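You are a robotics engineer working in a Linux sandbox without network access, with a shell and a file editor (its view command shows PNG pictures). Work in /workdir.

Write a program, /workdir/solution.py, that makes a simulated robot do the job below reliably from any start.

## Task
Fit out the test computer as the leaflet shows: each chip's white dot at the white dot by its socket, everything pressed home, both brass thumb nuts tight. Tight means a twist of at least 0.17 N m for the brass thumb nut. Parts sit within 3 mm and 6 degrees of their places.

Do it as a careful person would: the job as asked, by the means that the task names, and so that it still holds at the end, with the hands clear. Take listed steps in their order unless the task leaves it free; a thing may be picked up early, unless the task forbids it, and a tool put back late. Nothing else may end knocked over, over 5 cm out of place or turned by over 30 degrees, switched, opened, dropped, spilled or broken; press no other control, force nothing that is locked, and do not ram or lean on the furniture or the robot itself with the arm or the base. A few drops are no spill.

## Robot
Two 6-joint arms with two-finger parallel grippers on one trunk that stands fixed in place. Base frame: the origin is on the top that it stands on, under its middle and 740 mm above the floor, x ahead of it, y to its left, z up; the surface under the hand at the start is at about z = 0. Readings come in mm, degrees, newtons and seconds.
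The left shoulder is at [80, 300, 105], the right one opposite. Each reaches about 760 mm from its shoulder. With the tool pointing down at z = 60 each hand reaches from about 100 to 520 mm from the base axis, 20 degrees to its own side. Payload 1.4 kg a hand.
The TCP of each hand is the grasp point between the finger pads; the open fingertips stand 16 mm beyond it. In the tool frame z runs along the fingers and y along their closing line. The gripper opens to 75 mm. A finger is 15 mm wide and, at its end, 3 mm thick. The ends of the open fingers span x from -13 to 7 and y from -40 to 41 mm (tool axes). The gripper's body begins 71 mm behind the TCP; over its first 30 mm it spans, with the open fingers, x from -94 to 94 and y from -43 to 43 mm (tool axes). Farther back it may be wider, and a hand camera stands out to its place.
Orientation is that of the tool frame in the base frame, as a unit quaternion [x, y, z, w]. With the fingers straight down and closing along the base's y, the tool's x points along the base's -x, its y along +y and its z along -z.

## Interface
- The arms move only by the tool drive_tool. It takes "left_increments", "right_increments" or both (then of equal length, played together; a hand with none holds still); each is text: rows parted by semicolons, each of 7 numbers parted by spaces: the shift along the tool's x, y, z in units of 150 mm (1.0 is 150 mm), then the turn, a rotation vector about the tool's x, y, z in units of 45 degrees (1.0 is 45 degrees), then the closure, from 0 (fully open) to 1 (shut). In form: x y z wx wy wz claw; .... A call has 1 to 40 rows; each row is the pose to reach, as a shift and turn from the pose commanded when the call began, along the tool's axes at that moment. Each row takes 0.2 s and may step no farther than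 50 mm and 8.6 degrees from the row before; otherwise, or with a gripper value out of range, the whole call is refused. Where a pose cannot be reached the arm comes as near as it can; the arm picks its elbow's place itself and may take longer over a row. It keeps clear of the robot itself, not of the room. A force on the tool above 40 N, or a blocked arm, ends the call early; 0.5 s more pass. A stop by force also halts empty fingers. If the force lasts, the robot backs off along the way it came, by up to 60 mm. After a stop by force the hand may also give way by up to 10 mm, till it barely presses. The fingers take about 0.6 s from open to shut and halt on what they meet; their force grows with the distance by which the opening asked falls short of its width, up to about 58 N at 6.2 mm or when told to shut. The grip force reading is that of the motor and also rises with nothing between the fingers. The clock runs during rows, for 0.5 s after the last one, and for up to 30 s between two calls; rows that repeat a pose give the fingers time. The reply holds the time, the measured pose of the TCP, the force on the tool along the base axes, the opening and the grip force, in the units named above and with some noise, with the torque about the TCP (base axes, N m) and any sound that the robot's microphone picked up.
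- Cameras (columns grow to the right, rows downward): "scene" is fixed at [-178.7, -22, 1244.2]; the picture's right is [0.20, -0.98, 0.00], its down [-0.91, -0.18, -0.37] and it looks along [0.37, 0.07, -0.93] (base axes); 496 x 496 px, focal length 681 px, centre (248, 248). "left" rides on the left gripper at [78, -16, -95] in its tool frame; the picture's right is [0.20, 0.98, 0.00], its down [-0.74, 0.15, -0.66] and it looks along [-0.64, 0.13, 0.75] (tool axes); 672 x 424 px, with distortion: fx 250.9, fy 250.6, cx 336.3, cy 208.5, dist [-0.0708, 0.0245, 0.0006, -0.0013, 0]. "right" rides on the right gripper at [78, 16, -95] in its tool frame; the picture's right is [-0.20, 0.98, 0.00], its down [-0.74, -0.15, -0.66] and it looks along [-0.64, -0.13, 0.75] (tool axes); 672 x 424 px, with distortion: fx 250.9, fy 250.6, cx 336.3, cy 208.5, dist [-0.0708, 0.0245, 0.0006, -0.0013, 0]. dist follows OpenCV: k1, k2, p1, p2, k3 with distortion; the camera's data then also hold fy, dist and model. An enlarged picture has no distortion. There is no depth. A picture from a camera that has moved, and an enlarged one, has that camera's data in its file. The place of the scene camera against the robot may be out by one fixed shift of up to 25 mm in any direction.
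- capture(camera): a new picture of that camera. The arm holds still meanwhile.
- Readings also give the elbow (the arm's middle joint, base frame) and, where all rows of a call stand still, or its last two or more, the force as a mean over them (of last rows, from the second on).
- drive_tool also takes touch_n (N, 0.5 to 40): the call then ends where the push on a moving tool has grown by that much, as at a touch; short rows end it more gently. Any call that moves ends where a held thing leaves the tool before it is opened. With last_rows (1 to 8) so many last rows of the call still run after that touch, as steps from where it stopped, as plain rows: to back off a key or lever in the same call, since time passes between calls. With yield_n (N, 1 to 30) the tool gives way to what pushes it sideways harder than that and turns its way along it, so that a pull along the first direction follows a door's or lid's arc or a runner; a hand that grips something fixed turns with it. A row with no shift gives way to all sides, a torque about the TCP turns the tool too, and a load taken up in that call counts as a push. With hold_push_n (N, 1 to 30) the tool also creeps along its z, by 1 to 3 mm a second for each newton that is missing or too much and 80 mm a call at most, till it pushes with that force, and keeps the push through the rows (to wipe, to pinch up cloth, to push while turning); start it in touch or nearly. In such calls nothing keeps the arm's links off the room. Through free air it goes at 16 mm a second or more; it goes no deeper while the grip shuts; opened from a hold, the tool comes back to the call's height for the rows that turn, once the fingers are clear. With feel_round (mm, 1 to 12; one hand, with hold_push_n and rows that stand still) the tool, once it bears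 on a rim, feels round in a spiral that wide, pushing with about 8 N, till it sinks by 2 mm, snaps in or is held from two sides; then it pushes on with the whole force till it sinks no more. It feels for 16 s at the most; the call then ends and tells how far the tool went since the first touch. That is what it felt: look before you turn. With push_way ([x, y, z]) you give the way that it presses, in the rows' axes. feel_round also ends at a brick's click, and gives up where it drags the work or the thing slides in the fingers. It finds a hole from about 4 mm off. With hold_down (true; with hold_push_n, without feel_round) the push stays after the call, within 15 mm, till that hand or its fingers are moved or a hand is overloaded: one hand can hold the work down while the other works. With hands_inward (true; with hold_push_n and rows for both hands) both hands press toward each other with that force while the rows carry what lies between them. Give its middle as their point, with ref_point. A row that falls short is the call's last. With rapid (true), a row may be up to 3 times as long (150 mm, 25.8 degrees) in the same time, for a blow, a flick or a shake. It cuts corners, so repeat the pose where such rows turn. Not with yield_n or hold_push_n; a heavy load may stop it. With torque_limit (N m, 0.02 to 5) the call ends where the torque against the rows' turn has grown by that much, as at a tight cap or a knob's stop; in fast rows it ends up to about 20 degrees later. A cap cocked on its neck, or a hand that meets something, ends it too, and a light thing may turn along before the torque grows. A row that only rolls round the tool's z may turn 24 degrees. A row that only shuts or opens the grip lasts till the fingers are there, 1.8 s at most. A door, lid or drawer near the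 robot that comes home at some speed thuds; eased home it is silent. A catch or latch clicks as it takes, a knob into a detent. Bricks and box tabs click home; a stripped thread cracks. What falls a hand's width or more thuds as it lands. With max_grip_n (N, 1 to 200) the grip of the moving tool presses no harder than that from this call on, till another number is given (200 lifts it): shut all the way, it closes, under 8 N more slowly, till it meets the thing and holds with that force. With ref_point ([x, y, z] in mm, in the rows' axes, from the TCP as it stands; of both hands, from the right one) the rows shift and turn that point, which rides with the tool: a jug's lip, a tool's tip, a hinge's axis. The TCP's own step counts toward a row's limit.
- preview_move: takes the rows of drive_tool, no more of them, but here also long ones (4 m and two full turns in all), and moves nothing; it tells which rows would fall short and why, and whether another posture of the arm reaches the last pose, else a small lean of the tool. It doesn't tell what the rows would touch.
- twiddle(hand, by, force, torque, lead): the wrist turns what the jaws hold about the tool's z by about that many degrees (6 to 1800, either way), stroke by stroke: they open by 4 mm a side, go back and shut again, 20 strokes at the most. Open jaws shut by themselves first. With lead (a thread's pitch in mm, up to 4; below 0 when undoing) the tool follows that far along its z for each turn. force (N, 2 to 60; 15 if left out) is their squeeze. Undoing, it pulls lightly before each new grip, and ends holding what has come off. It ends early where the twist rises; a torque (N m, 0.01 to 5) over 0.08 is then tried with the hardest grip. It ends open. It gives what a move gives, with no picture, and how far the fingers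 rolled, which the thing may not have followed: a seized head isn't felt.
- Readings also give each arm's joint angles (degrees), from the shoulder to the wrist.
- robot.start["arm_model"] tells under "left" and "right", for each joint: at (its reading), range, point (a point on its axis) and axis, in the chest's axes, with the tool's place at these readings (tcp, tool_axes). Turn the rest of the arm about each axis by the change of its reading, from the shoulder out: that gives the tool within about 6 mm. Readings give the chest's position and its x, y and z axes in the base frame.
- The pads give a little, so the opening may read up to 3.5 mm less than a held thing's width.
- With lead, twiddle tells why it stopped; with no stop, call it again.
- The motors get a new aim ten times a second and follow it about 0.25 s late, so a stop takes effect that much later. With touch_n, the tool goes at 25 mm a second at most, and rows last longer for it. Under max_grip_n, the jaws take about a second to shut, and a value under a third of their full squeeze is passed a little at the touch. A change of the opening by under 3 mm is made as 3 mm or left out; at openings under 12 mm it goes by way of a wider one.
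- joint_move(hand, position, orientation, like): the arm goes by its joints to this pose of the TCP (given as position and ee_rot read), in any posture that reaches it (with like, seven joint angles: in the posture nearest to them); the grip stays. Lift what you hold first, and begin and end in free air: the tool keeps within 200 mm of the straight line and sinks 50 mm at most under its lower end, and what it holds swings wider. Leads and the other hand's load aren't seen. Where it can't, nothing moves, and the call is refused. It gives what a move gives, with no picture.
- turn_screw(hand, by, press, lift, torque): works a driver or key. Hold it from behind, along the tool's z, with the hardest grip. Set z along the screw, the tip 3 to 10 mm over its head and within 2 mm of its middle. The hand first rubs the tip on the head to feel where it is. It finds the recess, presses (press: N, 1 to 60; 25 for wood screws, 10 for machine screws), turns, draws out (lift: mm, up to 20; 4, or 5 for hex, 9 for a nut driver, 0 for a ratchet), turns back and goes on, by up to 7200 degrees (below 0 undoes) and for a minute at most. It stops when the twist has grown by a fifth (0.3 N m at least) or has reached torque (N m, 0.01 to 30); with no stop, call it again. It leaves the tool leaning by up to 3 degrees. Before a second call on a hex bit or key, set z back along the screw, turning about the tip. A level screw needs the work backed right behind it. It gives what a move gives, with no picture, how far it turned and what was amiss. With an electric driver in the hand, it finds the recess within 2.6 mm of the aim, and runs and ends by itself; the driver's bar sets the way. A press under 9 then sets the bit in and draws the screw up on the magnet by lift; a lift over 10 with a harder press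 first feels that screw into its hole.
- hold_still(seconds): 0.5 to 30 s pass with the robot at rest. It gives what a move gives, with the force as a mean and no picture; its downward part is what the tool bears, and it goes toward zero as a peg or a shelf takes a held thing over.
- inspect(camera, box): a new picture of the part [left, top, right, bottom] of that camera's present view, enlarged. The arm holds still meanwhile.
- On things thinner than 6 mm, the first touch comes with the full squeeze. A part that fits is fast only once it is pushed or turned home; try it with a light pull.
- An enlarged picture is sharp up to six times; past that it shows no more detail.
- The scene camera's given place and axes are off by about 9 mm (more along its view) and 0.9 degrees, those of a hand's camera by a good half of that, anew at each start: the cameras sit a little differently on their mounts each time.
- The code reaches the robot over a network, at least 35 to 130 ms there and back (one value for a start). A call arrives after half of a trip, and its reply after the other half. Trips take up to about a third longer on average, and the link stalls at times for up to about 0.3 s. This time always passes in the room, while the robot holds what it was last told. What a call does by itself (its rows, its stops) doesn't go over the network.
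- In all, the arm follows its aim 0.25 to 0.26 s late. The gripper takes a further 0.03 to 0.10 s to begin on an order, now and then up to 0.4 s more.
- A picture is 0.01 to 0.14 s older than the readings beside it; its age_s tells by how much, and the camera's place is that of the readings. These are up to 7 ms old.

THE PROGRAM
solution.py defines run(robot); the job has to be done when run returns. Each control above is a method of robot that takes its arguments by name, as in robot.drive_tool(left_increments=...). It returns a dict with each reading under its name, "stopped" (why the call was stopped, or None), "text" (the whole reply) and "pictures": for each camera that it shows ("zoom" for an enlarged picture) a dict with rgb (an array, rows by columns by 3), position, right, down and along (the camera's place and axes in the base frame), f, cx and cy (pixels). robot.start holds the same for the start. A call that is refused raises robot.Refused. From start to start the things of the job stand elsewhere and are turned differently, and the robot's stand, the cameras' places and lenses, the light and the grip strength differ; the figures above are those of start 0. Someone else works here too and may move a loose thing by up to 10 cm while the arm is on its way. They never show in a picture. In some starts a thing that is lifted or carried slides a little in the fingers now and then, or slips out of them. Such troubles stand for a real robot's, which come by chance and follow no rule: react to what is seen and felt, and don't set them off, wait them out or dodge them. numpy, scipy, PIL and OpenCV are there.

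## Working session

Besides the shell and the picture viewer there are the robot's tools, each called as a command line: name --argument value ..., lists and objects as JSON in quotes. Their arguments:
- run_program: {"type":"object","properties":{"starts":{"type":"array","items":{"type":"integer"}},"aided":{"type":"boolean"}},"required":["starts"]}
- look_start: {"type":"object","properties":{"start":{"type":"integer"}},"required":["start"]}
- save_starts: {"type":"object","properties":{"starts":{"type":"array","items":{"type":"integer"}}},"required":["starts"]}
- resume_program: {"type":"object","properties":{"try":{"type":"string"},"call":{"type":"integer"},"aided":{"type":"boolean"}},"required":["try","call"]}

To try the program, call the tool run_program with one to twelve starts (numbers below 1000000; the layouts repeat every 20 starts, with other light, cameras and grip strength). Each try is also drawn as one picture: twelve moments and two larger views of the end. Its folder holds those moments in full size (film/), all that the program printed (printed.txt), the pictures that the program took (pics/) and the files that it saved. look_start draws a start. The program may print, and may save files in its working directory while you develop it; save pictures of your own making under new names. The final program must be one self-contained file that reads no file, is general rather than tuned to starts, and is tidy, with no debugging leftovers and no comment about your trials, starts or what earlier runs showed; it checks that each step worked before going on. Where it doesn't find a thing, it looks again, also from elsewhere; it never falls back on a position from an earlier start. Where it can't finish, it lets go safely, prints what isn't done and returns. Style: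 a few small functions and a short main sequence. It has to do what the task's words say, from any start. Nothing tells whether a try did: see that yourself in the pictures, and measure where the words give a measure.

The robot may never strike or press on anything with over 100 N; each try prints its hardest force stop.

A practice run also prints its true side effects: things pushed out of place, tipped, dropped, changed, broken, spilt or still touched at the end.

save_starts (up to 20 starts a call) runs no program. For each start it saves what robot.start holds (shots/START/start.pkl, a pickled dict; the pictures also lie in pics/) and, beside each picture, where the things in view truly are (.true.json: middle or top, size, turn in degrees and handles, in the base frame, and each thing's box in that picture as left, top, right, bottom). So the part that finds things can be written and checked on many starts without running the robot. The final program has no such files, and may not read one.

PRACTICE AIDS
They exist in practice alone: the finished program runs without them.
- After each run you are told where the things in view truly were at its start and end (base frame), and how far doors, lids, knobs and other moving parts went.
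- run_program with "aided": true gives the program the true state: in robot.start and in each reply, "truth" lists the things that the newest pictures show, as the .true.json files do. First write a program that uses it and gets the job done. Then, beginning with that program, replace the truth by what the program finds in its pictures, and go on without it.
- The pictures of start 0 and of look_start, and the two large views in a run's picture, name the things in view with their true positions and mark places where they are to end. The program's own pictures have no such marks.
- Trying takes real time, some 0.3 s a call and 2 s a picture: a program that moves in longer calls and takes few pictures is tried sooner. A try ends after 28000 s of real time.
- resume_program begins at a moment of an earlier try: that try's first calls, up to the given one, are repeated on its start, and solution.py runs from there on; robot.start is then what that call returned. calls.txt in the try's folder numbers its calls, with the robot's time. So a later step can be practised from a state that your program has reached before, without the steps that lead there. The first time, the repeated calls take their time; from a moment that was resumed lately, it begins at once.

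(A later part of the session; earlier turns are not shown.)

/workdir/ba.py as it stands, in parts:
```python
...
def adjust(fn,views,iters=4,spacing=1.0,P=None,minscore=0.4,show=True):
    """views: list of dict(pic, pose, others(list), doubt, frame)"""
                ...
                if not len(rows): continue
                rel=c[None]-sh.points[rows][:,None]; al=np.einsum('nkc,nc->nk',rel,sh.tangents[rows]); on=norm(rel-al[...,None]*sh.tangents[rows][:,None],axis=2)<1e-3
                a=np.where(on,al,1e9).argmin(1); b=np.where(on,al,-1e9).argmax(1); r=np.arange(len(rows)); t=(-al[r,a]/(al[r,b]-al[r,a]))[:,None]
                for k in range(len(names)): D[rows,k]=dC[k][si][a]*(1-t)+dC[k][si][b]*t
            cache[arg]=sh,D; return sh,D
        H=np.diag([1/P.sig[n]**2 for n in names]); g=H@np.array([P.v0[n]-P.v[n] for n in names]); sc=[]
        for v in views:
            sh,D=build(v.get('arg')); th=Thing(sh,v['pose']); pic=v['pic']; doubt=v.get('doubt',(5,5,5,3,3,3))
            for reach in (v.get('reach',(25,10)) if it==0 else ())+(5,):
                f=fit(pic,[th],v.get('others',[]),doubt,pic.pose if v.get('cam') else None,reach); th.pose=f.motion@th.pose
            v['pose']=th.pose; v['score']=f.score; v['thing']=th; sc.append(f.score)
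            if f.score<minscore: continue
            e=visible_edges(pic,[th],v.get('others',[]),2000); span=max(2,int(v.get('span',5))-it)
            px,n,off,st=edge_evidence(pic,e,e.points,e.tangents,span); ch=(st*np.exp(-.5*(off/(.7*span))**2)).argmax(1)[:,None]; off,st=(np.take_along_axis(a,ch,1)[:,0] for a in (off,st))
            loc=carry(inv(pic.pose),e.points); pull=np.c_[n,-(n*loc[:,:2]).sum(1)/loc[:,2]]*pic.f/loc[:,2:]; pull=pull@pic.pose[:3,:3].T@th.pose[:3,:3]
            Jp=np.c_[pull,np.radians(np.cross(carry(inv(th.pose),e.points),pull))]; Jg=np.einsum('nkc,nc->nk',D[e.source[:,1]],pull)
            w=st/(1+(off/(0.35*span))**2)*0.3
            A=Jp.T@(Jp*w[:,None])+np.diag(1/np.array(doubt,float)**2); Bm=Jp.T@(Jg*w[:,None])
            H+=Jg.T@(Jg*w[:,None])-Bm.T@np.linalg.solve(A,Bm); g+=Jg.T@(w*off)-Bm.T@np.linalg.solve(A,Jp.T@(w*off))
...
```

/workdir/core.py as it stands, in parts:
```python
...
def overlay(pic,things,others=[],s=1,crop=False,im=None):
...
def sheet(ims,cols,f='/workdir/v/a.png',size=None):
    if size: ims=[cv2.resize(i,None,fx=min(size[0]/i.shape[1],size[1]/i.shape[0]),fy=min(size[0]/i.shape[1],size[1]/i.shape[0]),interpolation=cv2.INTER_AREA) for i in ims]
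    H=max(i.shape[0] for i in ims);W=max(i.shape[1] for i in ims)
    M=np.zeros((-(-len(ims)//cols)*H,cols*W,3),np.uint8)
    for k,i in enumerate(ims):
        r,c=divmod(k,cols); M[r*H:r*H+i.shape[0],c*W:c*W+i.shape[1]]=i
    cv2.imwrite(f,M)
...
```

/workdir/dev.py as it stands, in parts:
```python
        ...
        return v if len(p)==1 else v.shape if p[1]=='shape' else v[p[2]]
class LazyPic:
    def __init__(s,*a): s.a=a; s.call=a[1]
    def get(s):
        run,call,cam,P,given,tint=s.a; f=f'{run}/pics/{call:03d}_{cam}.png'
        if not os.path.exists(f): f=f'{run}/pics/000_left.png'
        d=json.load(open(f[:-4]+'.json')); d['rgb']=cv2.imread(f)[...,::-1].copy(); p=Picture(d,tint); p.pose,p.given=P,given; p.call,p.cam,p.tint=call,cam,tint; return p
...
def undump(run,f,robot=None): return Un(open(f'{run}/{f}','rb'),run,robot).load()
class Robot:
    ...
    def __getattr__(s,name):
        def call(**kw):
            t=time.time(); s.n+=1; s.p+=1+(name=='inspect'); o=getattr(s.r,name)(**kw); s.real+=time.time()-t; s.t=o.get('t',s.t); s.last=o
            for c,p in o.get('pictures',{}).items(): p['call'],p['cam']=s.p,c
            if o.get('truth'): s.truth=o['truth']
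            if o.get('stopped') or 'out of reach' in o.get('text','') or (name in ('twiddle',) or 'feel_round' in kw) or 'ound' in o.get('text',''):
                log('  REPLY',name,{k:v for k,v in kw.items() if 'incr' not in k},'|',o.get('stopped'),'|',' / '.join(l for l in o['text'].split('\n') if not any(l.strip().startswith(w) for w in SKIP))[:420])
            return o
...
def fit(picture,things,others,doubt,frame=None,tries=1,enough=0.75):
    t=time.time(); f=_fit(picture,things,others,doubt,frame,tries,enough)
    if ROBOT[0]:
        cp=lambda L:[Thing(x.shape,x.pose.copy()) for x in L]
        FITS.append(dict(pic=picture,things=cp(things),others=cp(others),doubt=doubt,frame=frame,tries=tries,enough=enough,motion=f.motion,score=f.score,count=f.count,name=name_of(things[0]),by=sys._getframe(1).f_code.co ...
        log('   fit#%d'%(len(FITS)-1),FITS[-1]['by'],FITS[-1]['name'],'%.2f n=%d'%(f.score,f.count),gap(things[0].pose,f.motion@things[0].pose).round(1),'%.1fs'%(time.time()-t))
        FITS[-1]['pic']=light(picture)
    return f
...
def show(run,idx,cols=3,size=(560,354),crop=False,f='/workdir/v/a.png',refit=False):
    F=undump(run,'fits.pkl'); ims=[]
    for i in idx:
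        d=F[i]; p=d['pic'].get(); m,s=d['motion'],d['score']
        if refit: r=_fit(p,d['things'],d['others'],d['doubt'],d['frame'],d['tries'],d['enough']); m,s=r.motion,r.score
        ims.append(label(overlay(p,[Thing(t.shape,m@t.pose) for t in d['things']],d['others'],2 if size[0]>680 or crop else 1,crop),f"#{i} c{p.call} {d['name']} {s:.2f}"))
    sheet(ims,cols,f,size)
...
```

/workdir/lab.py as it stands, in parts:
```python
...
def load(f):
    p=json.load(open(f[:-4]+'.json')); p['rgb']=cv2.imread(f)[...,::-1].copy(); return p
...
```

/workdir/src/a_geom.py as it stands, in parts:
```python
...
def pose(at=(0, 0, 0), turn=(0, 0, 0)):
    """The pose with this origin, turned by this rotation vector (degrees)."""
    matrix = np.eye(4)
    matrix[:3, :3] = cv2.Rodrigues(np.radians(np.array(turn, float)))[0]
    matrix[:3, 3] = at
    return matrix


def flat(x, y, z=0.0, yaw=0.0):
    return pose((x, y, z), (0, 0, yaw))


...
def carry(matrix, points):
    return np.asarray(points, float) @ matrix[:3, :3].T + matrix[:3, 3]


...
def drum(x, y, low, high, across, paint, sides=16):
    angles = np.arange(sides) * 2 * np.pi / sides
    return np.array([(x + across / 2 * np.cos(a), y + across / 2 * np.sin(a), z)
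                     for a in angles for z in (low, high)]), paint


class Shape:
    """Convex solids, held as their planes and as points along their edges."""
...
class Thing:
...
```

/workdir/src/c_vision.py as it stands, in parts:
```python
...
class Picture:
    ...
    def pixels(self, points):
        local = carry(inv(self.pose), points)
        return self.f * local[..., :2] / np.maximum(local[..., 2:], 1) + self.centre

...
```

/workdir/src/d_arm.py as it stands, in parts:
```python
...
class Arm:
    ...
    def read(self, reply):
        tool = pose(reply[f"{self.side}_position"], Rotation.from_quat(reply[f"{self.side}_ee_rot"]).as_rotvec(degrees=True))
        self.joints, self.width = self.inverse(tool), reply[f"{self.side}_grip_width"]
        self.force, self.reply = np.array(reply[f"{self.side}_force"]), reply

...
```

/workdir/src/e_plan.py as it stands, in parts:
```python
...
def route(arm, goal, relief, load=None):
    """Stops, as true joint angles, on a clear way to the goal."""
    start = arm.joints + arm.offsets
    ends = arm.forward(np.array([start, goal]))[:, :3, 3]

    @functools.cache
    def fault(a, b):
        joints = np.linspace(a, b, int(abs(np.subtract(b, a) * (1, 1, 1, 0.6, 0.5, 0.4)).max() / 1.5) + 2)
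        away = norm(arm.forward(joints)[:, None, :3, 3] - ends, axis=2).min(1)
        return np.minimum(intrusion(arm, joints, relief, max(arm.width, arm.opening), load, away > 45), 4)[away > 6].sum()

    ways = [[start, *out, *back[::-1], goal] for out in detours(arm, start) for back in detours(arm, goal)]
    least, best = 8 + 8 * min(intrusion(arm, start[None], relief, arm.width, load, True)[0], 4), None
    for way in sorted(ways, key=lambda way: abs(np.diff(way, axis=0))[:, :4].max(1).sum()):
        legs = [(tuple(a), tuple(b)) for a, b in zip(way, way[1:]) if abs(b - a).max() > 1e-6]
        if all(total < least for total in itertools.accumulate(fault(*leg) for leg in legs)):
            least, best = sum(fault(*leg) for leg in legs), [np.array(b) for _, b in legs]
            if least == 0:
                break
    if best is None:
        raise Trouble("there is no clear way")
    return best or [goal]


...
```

run_program --starts '[6]'

```text
start 6: the program ran to its end; ended at 382 s after 170 calls; force stops 0; side effects: none; picture: runs/016_start6/film.png
truly, at the start (base frame, mm): card clamp bar middle [451.0, 63.0, 4.0], turned 2.0 degrees; processor chip middle [203.0, 226.0, 16.0], turned -93.0 degrees; video chip middle [295.0, 262.0, 16.0], turned 87.0 degrees; test rom chip middle [207.0, 300.0, 16.0], turned 87.0 degrees; test rom chip middle [251.0, 290.0, 16.0], turned -93.0 degrees; clock chip middle [248.0, 222.0, 18.0], turned -93.0 degrees; heat sink middle [459.0, 330.0, 6.0], turned 49.0 degrees; blade fuse middle [147.0, 27.0, 3.0], turned 143.0 degrees; blade fuse middle [151.0, 112.0, 3.0], turned 65.0 degrees; memory module middle [146.0, -208.0, 20.0], turned -89.0 degrees; memory module middle [174.0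, -208.0, 20.0], turned -89.0 degrees; memory module middle [202.0, -208.0, 20.0], turned -89.0 degrees; memory module middle [230.0, -208.0, 20.0], turned -89.0 degrees; blue plug-in card middle [300.0, -207.0, 41.0], turned -89.0 degrees; yellow plug-in card middle [334.0, -207.0, 41.0], turned -89.0 degrees; red plug-in card middle [266.0, -207.0, 41.0], turned -89.0 degrees
truly, at the end (base frame, mm): card clamp bar middle [451.0, 63.0, 4.0], turned 2.0 degrees; processor chip middle [203.0, 226.0, 16.0], turned -93.0 degrees; video chip middle [295.0, 262.0, 16.0], turned 87.0 degrees; test rom chip middle [207.0, 300.0, 16.0], turned 87.0 degrees; test rom chip middle [251.0, 290.0, 16.0], turned -93.0 degrees; clock chip middle [248.0, 222.0, 18.0], turned -93.0 degrees; heat sink middle [459.0, 330.0, 6.0], turned 49.0 degrees; blade fuse middle [147.0, 27.0, 3.0], turned 143.0 degrees; blade fuse middle [151.0, 112.0, 3.0], turned 65.0 degrees; memory module middle [146.0, -208.0, 20.0], turned -89.0 degrees; memory module middle [174.0, -208.0, 20.0], turned -89.0 degrees; memory module middle [202.0, -208.0, 20.0], turned -89.0 degrees; memory module middle [230.0, -208.0, 20.0], turned -89.0 degrees; blue plug-in card middle [300.0, -207.0, 41.0], turned -89.0 degrees; yellow plug-in card middle [334.0, -207.0, 41.0], turned -89.0 degrees; red plug-in card middle [266.0, -207.0, 41.0], turned -89.0 degrees
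calls 170 robot s 382 real 137 (in calls 107) cpu 31
```

```bash
cd /workdir; cat > t12.py <<'E'
from dev import *
V,C,B=undump('runs/016_start6','views.pkl'); print(gap(np.eye(4),B))
def ortho(p,T,x0,x1,y0,y1,res,grid=10):
    u,v=np.meshgrid(np.arange(x0,x1,res),np.arange(y1,y0,-res)); m=p.pixels(carry(T,np.stack([u,v,0*u],-1))).astype(np.float32)
    o=cv2.remap(p.rgb[...,::-1].copy(),m,None,cv2.INTER_CUBIC); o=(255*(o/255.)**0.7).astype(np.uint8)
    for x in range(int(np.ceil(x0/grid))*grid,x1,grid):
        for y in range(int(np.ceil(y0/grid))*grid+grid,y1,grid): cv2.circle(o,(int((x-x0)/res),int((y1-y)/res)),1 if x and y else 2,(0,0,255),-1)
    return o
P=lambda n:[p.get() for m,p,h in V if m==n]
if __name__=='__main__':
    T=C@flat(248,262,4,-93); R=C@flat(240,-208,4,-89)
    sheet([ortho(P('tray')[0],T,-80,80,-90,130,.35),ortho(P('rack')[0],R,-80,80,-130,130,.35),ortho(P('rack')[1],R,-80,80,-130,130,.35)],3)
    sheet([p.rgb[...,::-1] for n in ('mem','card','bar') for p in P(n)[:3]],3,'v/b.png',size=(600,380))
E
python3 t12.py
```

```text
[319.23  24.68   0.    -0.    -0.   -90.83]
```

View /workdir/v/a.png

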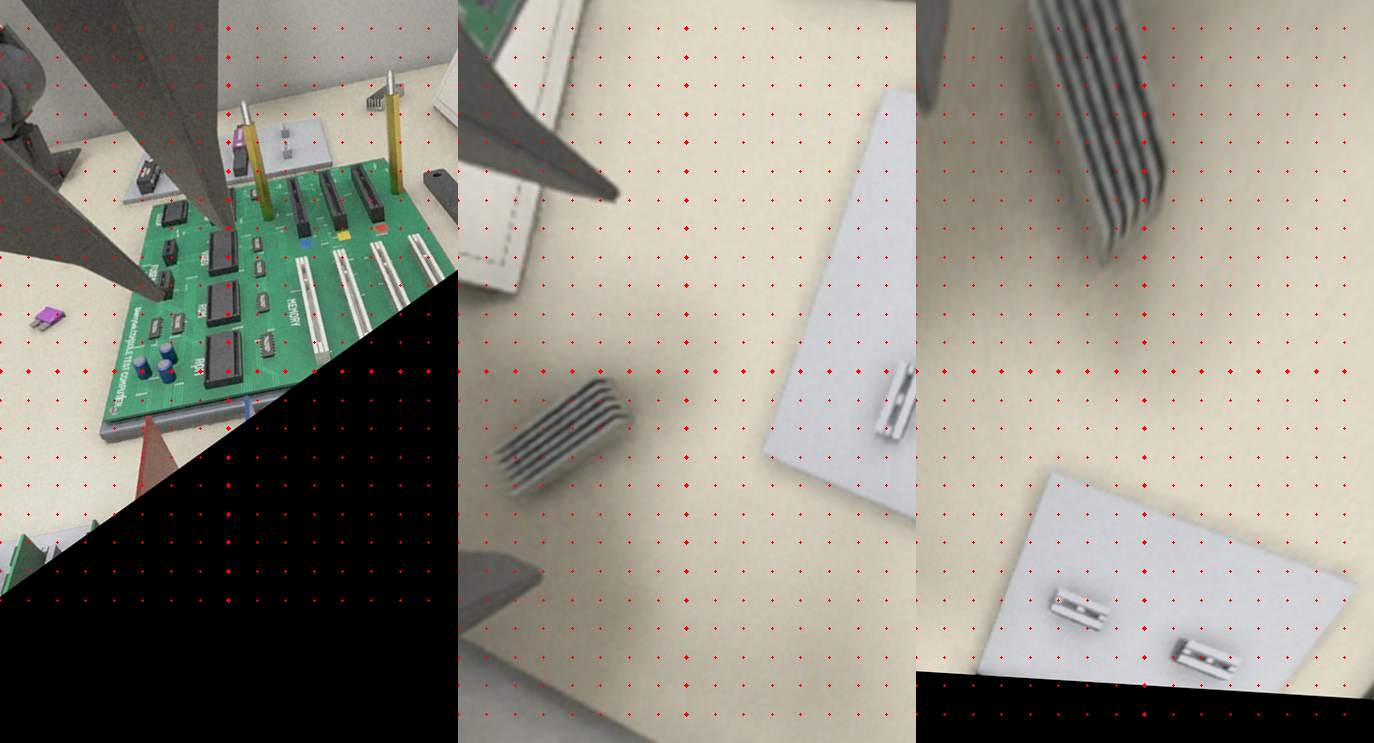

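View /workdir/v/b.png

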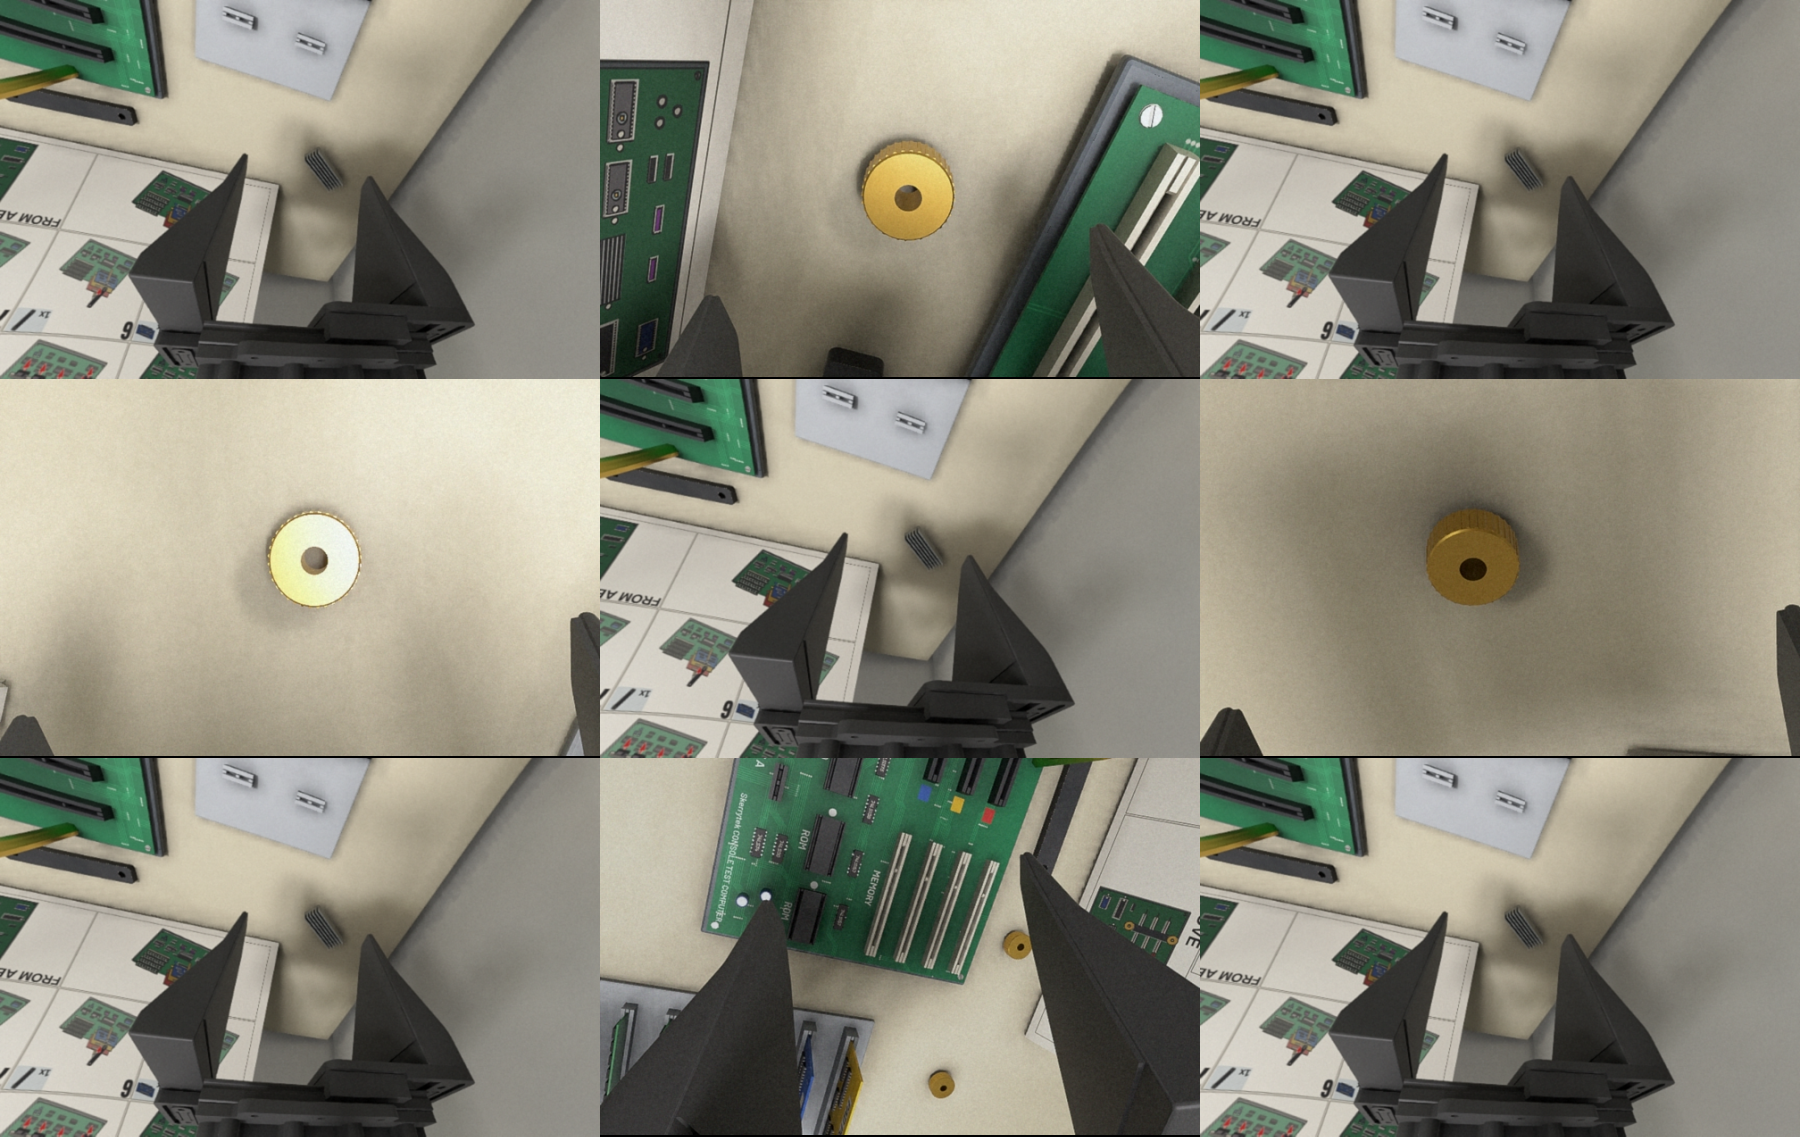

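```bash
cd /workdir; ls runs/016_start6/pics | grep png | tr '\n' ' ' | cut -c1-300; python3 - <<'E'
s=open('dev.py').read()
s=s.replace("f=f'{run}/pics/{call:03d}_{cam}.png'\n        if not os.path.exists(f): f=f'{run}/pics/000_left.png'","f=pic_file(run,cam,given,call)")
s=s.replace("class LazyPic:","""@functools.cache
def pic_index(run): return [(f[:-5]+'.png',json.load(open(f))) for f in sorted(glob.glob(f'{run}/pics/???_*.json')) if 'true' not in f]
def pic_file(run,cam,given,call):
    if not call: return f'{run}/pics/000_{cam}.png'
    L=[(f,d) for f,d in pic_index(run) if f.endswith(cam+'.png') and abs(np.array(d['position'])-given[:3,3]).max()<.01 and abs(np.array(d['along'])-given[:3,2]).max()<2e-4]
    if isinstance(call,tuple): L=[(f,d) for f,d in L if (d['f'],d['cx'],d['cy'],d.get('age_s'))==call[1:]]
    return L[0][0]
class LazyPic:""")
s=s.replace("p['call'],p['cam']=s.p,c","p['call'],p['cam']=(s.n,p['f'],p['cx'],p['cy'],p.get('age_s')),c").replace("c{p.call} ","c{p.call[0] if p.call else 0} ")
open('dev.py','w').write(s)
E
python3 t12.py
```

```text
000_left.png 000_right.png 000_scene.png 004_zoom.png 005_zoom.png 009_zoom.png 010_zoom.png 014_zoom.png 015_zoom.png 019_zoom.png 020_zoom.png 023_zoom.png 025_zoom.png 028_zoom.png 030_zoom.png 033_zoom.png 036_zoom.png 040_zoom.png 042_zoom.png 045_zoom.png 047_zoom.png 050_zoom.png 052_zoom.png
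[319.23  24.68   0.    -0.    -0.   -90.83]
```

View /workdir/v/a.png

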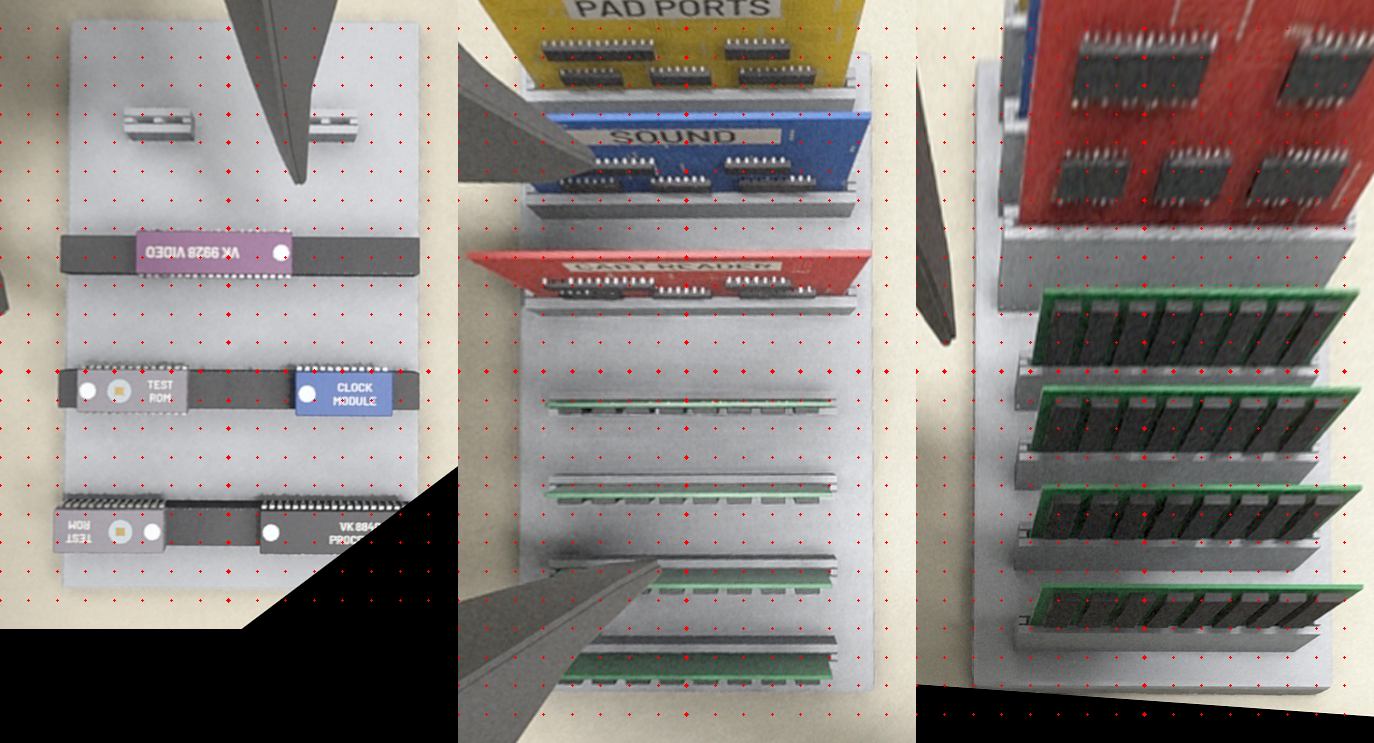

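View /workdir/v/b.png

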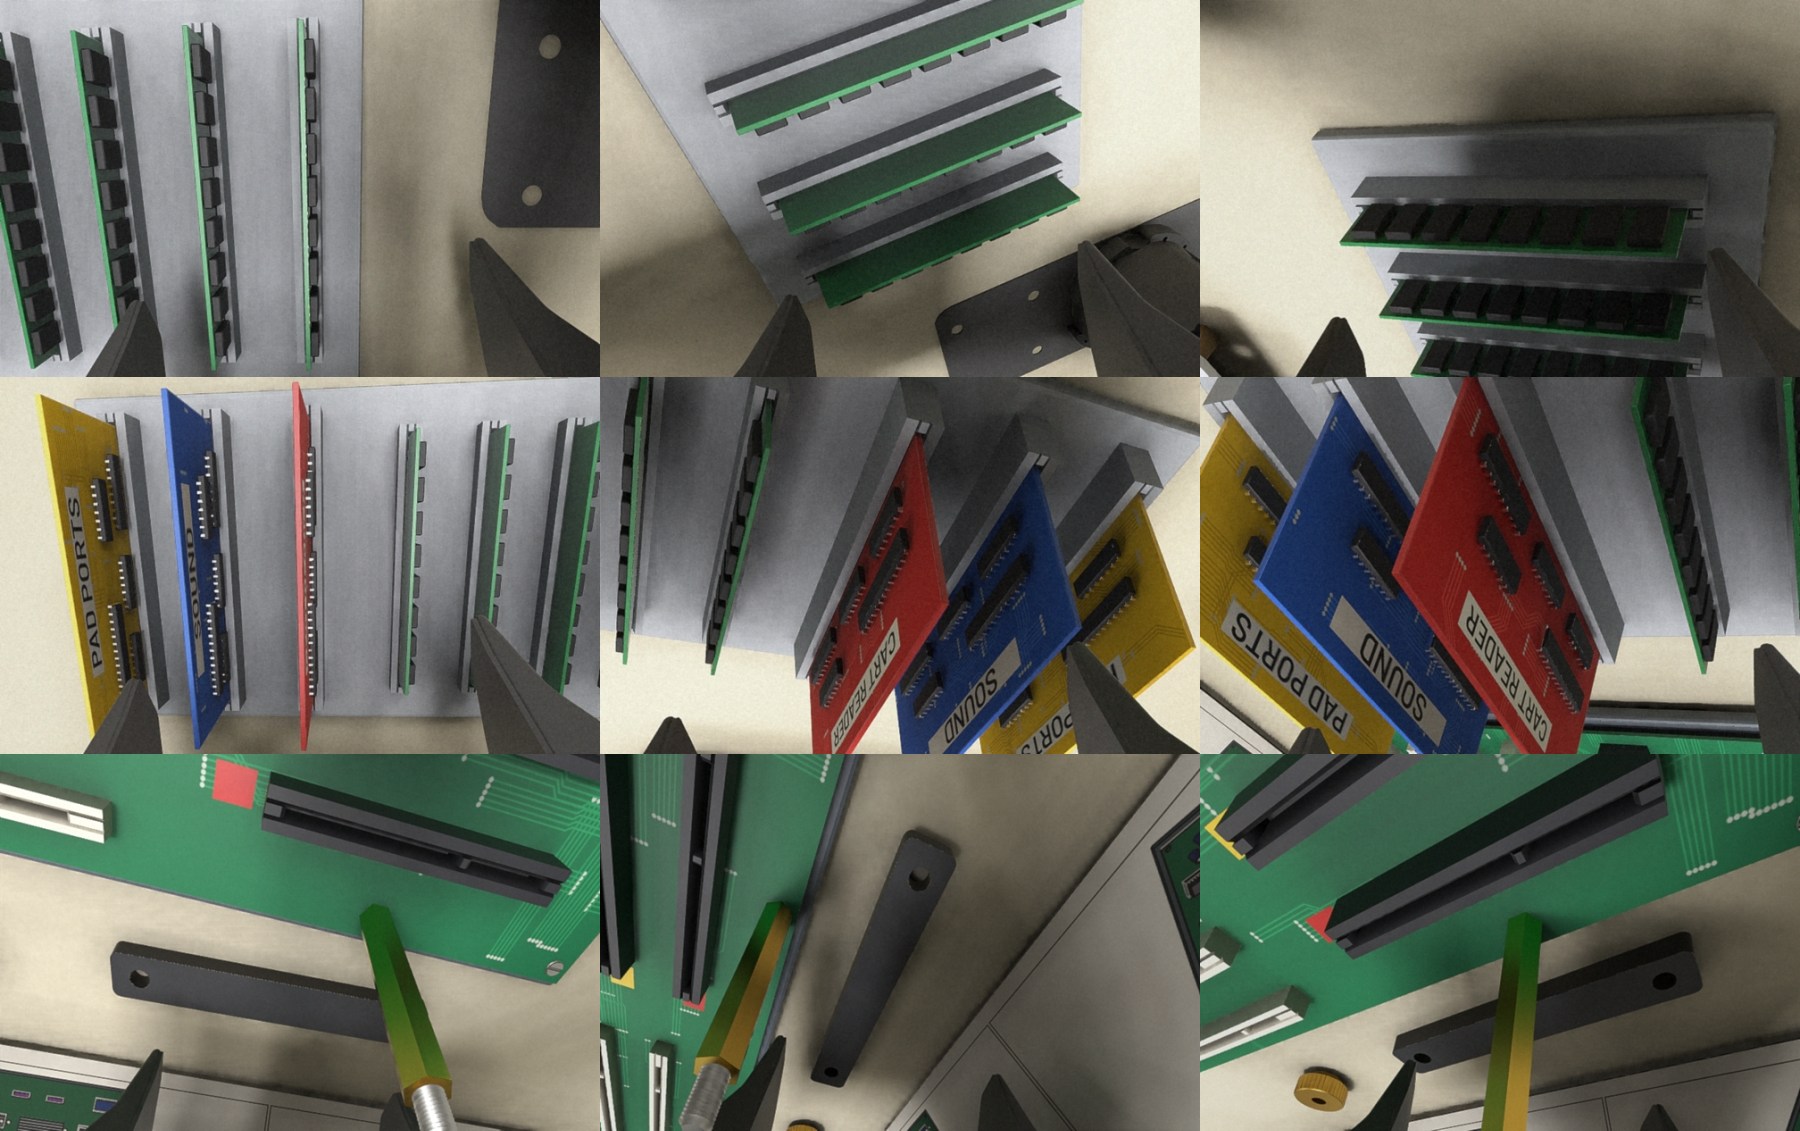

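```bash
cd /workdir; python3 - <<'E'
s=open('ba.py').read()
s=s.replace("""            for reach in (v.get('reach',(25,10)) if it==0 else ())+(5,):
                f=fit(pic,[th],v.get('others',[]),doubt,pic.pose if v.get('cam') else None,reach); th.pose=f.motion@th.pose
""","""            v.setdefault('pose0',v['pose']); th.pose=v['pose0']
            f=fit(pic,[th],v.get('others',[]),doubt,pic.pose if v.get('cam') else None,6,0.85); th.pose=f.motion@th.pose
""")
open('ba.py','w').write(s)
E
cat > t13.py <<'E'
from dev import *
from ba import Par,adjust
V,C,B=undump('runs/016_start6','views.pkl')
def views(ns,T,doubt=(2,2,.5,.3,.3,1.5),others=[],arg=None): return [dict(pic=p.get(),pose=C@T,others=h+others,doubt=doubt,arg=arg) for m,p,h in V if m in ns]
def tray(P):
    return [box(0,0,0,P('t',4,1),P('w',122),P('l',198),GREY)]+[box(0,P('y',-70)+P('p',45,.01)*k,4,P('h',15.6),P('sl',120),P('sw',13),BLACK) for k in range(3)]+[box(s*P('fx',28),P('fy',63),4,P('fh',13),P('fl',22),P('fw',8),SLATE) for s in(-1,1)]
def rack(P):
    return [box(0,0,0,P('t',4,1),P('w',124),P('l',222),GREY)]+[box(0,P('y',-95)+28*k,4,P('h',15),P('sl',96),P('sw',7),GREY) for k in range(4)]+[box(0,P('cy',25)+34*k,4,P('ch',24),P('cl',108),P('cw',9),GREY) for k in range(3)]
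def chip(P,n):
    L,c={'proc':(50.8,BLACK),'video':(50.8,PLUM),'rom':(35.6,MAUVE),'clock':(30.5,BLUE)}[n]; k='c' if n=='clock' else ''
    L=P('L'+n,L,.3); top=P('top'+k,13 if k else 7.8,.3)
    return [box(0,0,P('bot',3.8,.3),top,L,P('W'+k,14),c),drum(-L/2+P('do',4),0,top,top+.05,P('dd',5.4),WHITE)]+[box(0,s*7.4,0,P('pin',6,.01),L-1.5,1.0,VAGUE) for s in(-1,1)]+([drum(P('wx',-3.5),0,top,top+.05,P('wd',7.5),(160,175,185,0))] if n=='rom' else [])
def sink(P):
    L,W,H,t,b=P('L',54,.3),P('W',19,.5),P('H',13,.3),P('t',1.4,.5),P('b',5,1)
    return [box(0,0,0,b,L,W,(70,72,75,1))]+[box(0,k*(W-t)/4,b,H,L,t,STEEL) for k in range(-2,3)]
def fuse(P):
    H=P('H',18.8,.4); fl=P('fl',16.4); b=P('b',6.5)
    return [box(0,0,b,fl,P('bw',17.6),P('bt',4,.5),VIOLET),box(0,0,fl,H,P('W',19.1,.1),P('T',5.1,.3),VIOLET)]+[box(s*P('bx',4.65),0,0,b,P('bl',5.2),.7,STEEL) for s in(-1,1)]
def bar(P):
    H=P('H',8,.3); return [box(0,0,0,H,P('L',118,.3),P('W',18),BLACK)]+[drum(s*P('hx',49,.3),0,H,H+.05,P('hd',7),(90,85,70,1)) for s in(-1,1)]
def nut(P):
    H=P('H',13,.3); return [drum(0,0,P('b',4),H,P('D',22,.3),BRASS,24),drum(0,0,0,P('b',4),P('d',13),BRASS,16),drum(0,0,H,H+.05,P('hd',6.2),(60,45,20,0))]
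def mem(P):
    t=P('t',1.3,.3); return [box(0,0,7,P('H',24,.3),P('L',89,.2),t,GREEN)]+[box((k-3.5)*P('p',10.6)+P('x',0),-t/2-P('ct',2.4,.5)/2,P('c0',9),P('c1',22),P('cl',8.4),P('ct',2.4),BLACK) for k in range(8)]
def card(P,c):
    t=P('t',1.6,.3); return [box(0,0,9,P('H',68,.3),P('L',100,.2),t,c),box(P('lx',-6),-t/2,P('l0',48),P('l1',59),P('ll',62),.1,WHITE)]+[box(P(f'x{i}',x),-t/2-1.3,P(f'z{z}',z)-P('ch',8.4)/2,P(f'z{z}',z)+P('ch',8.4)/2,P(f'l{i}',l),2.6,BLACK) for i,(x,z,l) in enumerate(((-28,38,32),(22,38,19),(-32,23,19),(-3,23,19),(28,23,23)))]
ims=[]
def go(fn,vs,k=2,**kw):
    print(fn.__name__); P=adjust(fn,vs,5,0.6,show=False,**kw); print('  ',' '.join(f'{n}={v:.2f}' for n,v in P.v.items()),np.array([v['score'] for v in vs])); print('   pose',np.median([gap(v['pose0'],v['pose']) for v in vs if v['score']>.4],0))
    for v in vs[:k]: ims.append(overlay(v['pic'],[v['thing']],v['others'],2,True))
    return P,vs[0]['thing']
CH={'proc':flat(203,226,12,-93),'video':flat(295,262,12,87),'rom':flat(251,290,12,-93),'clock':flat(248,222,12,-93)}
hide=[Thing(Shape([box(0,0,0,8,52,16,VAGUE)],50),C@T) for T in list(CH.values())+[flat(207,300,12)@flat(0,0,0,87)]]
_,TR=go(tray,views(['tray','video','clock','rom','proc'],flat(248,262,0,-93)@flat(5,23),others=hide),1)
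go(chip,sum([views([n],T,others=[TR],arg=n) for n,T in CH.items()],[])[::-1],0); 
hide=[Thing(Shape([box(0,0,7,31,90,5,VAGUE)],50),C@flat(146+28*k,-208,0,-89)) for k in range(4)]+[Thing(Shape([box(0,0,7,75,100,5,VAGUE)],50),C@flat(266+34*k,-207,0,-89)) for k in range(3)]
_,RK=go(rack,views(['rack','mem','card','card3'],flat(240,-208,0,-89)@flat(3,0),others=hide),1)
go(sink,views(['sink'],flat(459,330,0,49)));go(fuse,views(['fuse'],flat(151,112,2.3,65)@pose(turn=(90,0,0))@flat(0,0,-9.4),doubt=(2,2,1,2,2,2))+views(['fuse'],flat(151,112,2.3,65)@pose(turn=(-90,0,0))@flat(0,0,-9.4),doubt=(2,2,1,2,2,2)),minscore=.55)
go(bar,views(['bar'],flat(451,63,0,92),others=[Thing(BOARD,B)]),1);go(nut,views(['nut'],flat(456,-52))+views(['nut2'],flat(434,-195)),1)
go(mem,views(['mem','rack'],flat(146,-208,7,-89),doubt=(2,2,.5,1.5,.3,1),others=[RK]+hide[1:]),2)
go(card,views(['card','rack'],flat(266,-207,7,-89),doubt=(2,2,.5,1.5,.3,1),others=[RK]+hide[:4]+hide[5:],arg=RED),2)
sheet(ims,4,size=(450,330))
E
python3 t13.py 2>&1 | grep -v Warn
```

```text
tray
   t=4.11 w=123.87 l=200.72 y=-70.92 p=45.00 h=13.61 sl=119.49 sw=12.44 fx=27.89 fy=62.90 fh=12.37 fl=22.18 fw=5.96 [0.6  0.66 0.56 0.63 0.66 0.6  0.57 0.44 0.61 0.34 0.9  0.64 0.66 0.6  0.62 0.61 0.69 0.52 0.46 0.71]
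   pose [ 1.52  0.72  0.08  0.06  0.1  -0.3 ]
chip
   Lclock=30.13 topc=12.61 bot=3.83 Wc=13.55 do=3.38 dd=5.20 pin=6.00 Lrom=35.12 top=7.55 W=13.69 wx=-4.12 wd=7.54 Lvideo=50.32 Lproc=50.55 [0.63 0.87 0.82 0.94 0.86 0.9  0.81 0.91 0.85 0.8  0.67 0.89 0.98 0.8  0.83 0.97]
   pose [-3.98  1.44 -0.49  0.08  0.   -0.41]
rack
   t=5.88 w=124.46 l=223.01 y=-94.97 h=14.96 sl=95.96 sw=7.94 cy=25.06 ch=20.91 cl=107.82 cw=10.01 [0.99 0.83 0.52 0.98 0.99 0.85 0.89 0.9  1.   0.78 0.9  0.9  1.   0.71 0.93 0.79]
   pose [-0.56 -0.51 -0.33 -0.11  0.33 -0.18]
sink
   L=53.99 W=18.50 H=13.03 t=1.09 b=4.24 [0.53 0.34 0.38 0.34]
   pose [-1.04  5.01 -0.12 -0.06 -0.05 -0.09]
fuse
   H=18.67 fl=16.77 b=6.37 bw=18.06 bt=4.09 W=19.08 T=5.05 bx=4.98 bl=5.54 [0.82 0.63 0.83 0.75 0.36 0.31 0.28 0.37]
   pose [-0.26 -1.97 -1.05  2.01 -0.93 -0.31]
bar
   H=7.60 L=117.81 W=17.97 hx=48.86 hd=7.01 [0.86 0.68 0.81 0.86]
   pose [-2.68  2.13 -0.71  0.14 -0.02 -0.18]
nut
   H=12.88 b=4.74 D=22.02 d=11.38 hd=6.44 [0.8  0.87 0.85 0.72 0.36 0.83 0.83 0.85]
   pose [-4.21 -4.01 -0.23  0.05  0.01  0.12]
mem
   t=1.25 H=24.08 L=89.08 p=10.64 x=-0.01 ct=2.47 c0=9.43 c1=22.35 cl=7.45 [0.72 0.82 0.61 0.92 0.91 0.8  0.94 0.92]
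   pose [-1.77 -3.3   0.08 -0.   -1.34 -0.09]
card
   t=1.47 H=67.70 L=99.90 lx=-6.67 l0=48.21 l1=61.68 ll=61.67 x0=-27.62 z38=39.49 ch=9.06 x1=20.87 x2=-30.39 z23=23.11 l2=18.93 x3=-2.20 l3=18.88 x4=27.89 l4=23.72 [0.39 0.32 0.24 0.23 0.57 0.44 0.45 0.56]
   pose [-0.97 -2.82 -0.18 -0.   -1.47 -0.07]
```

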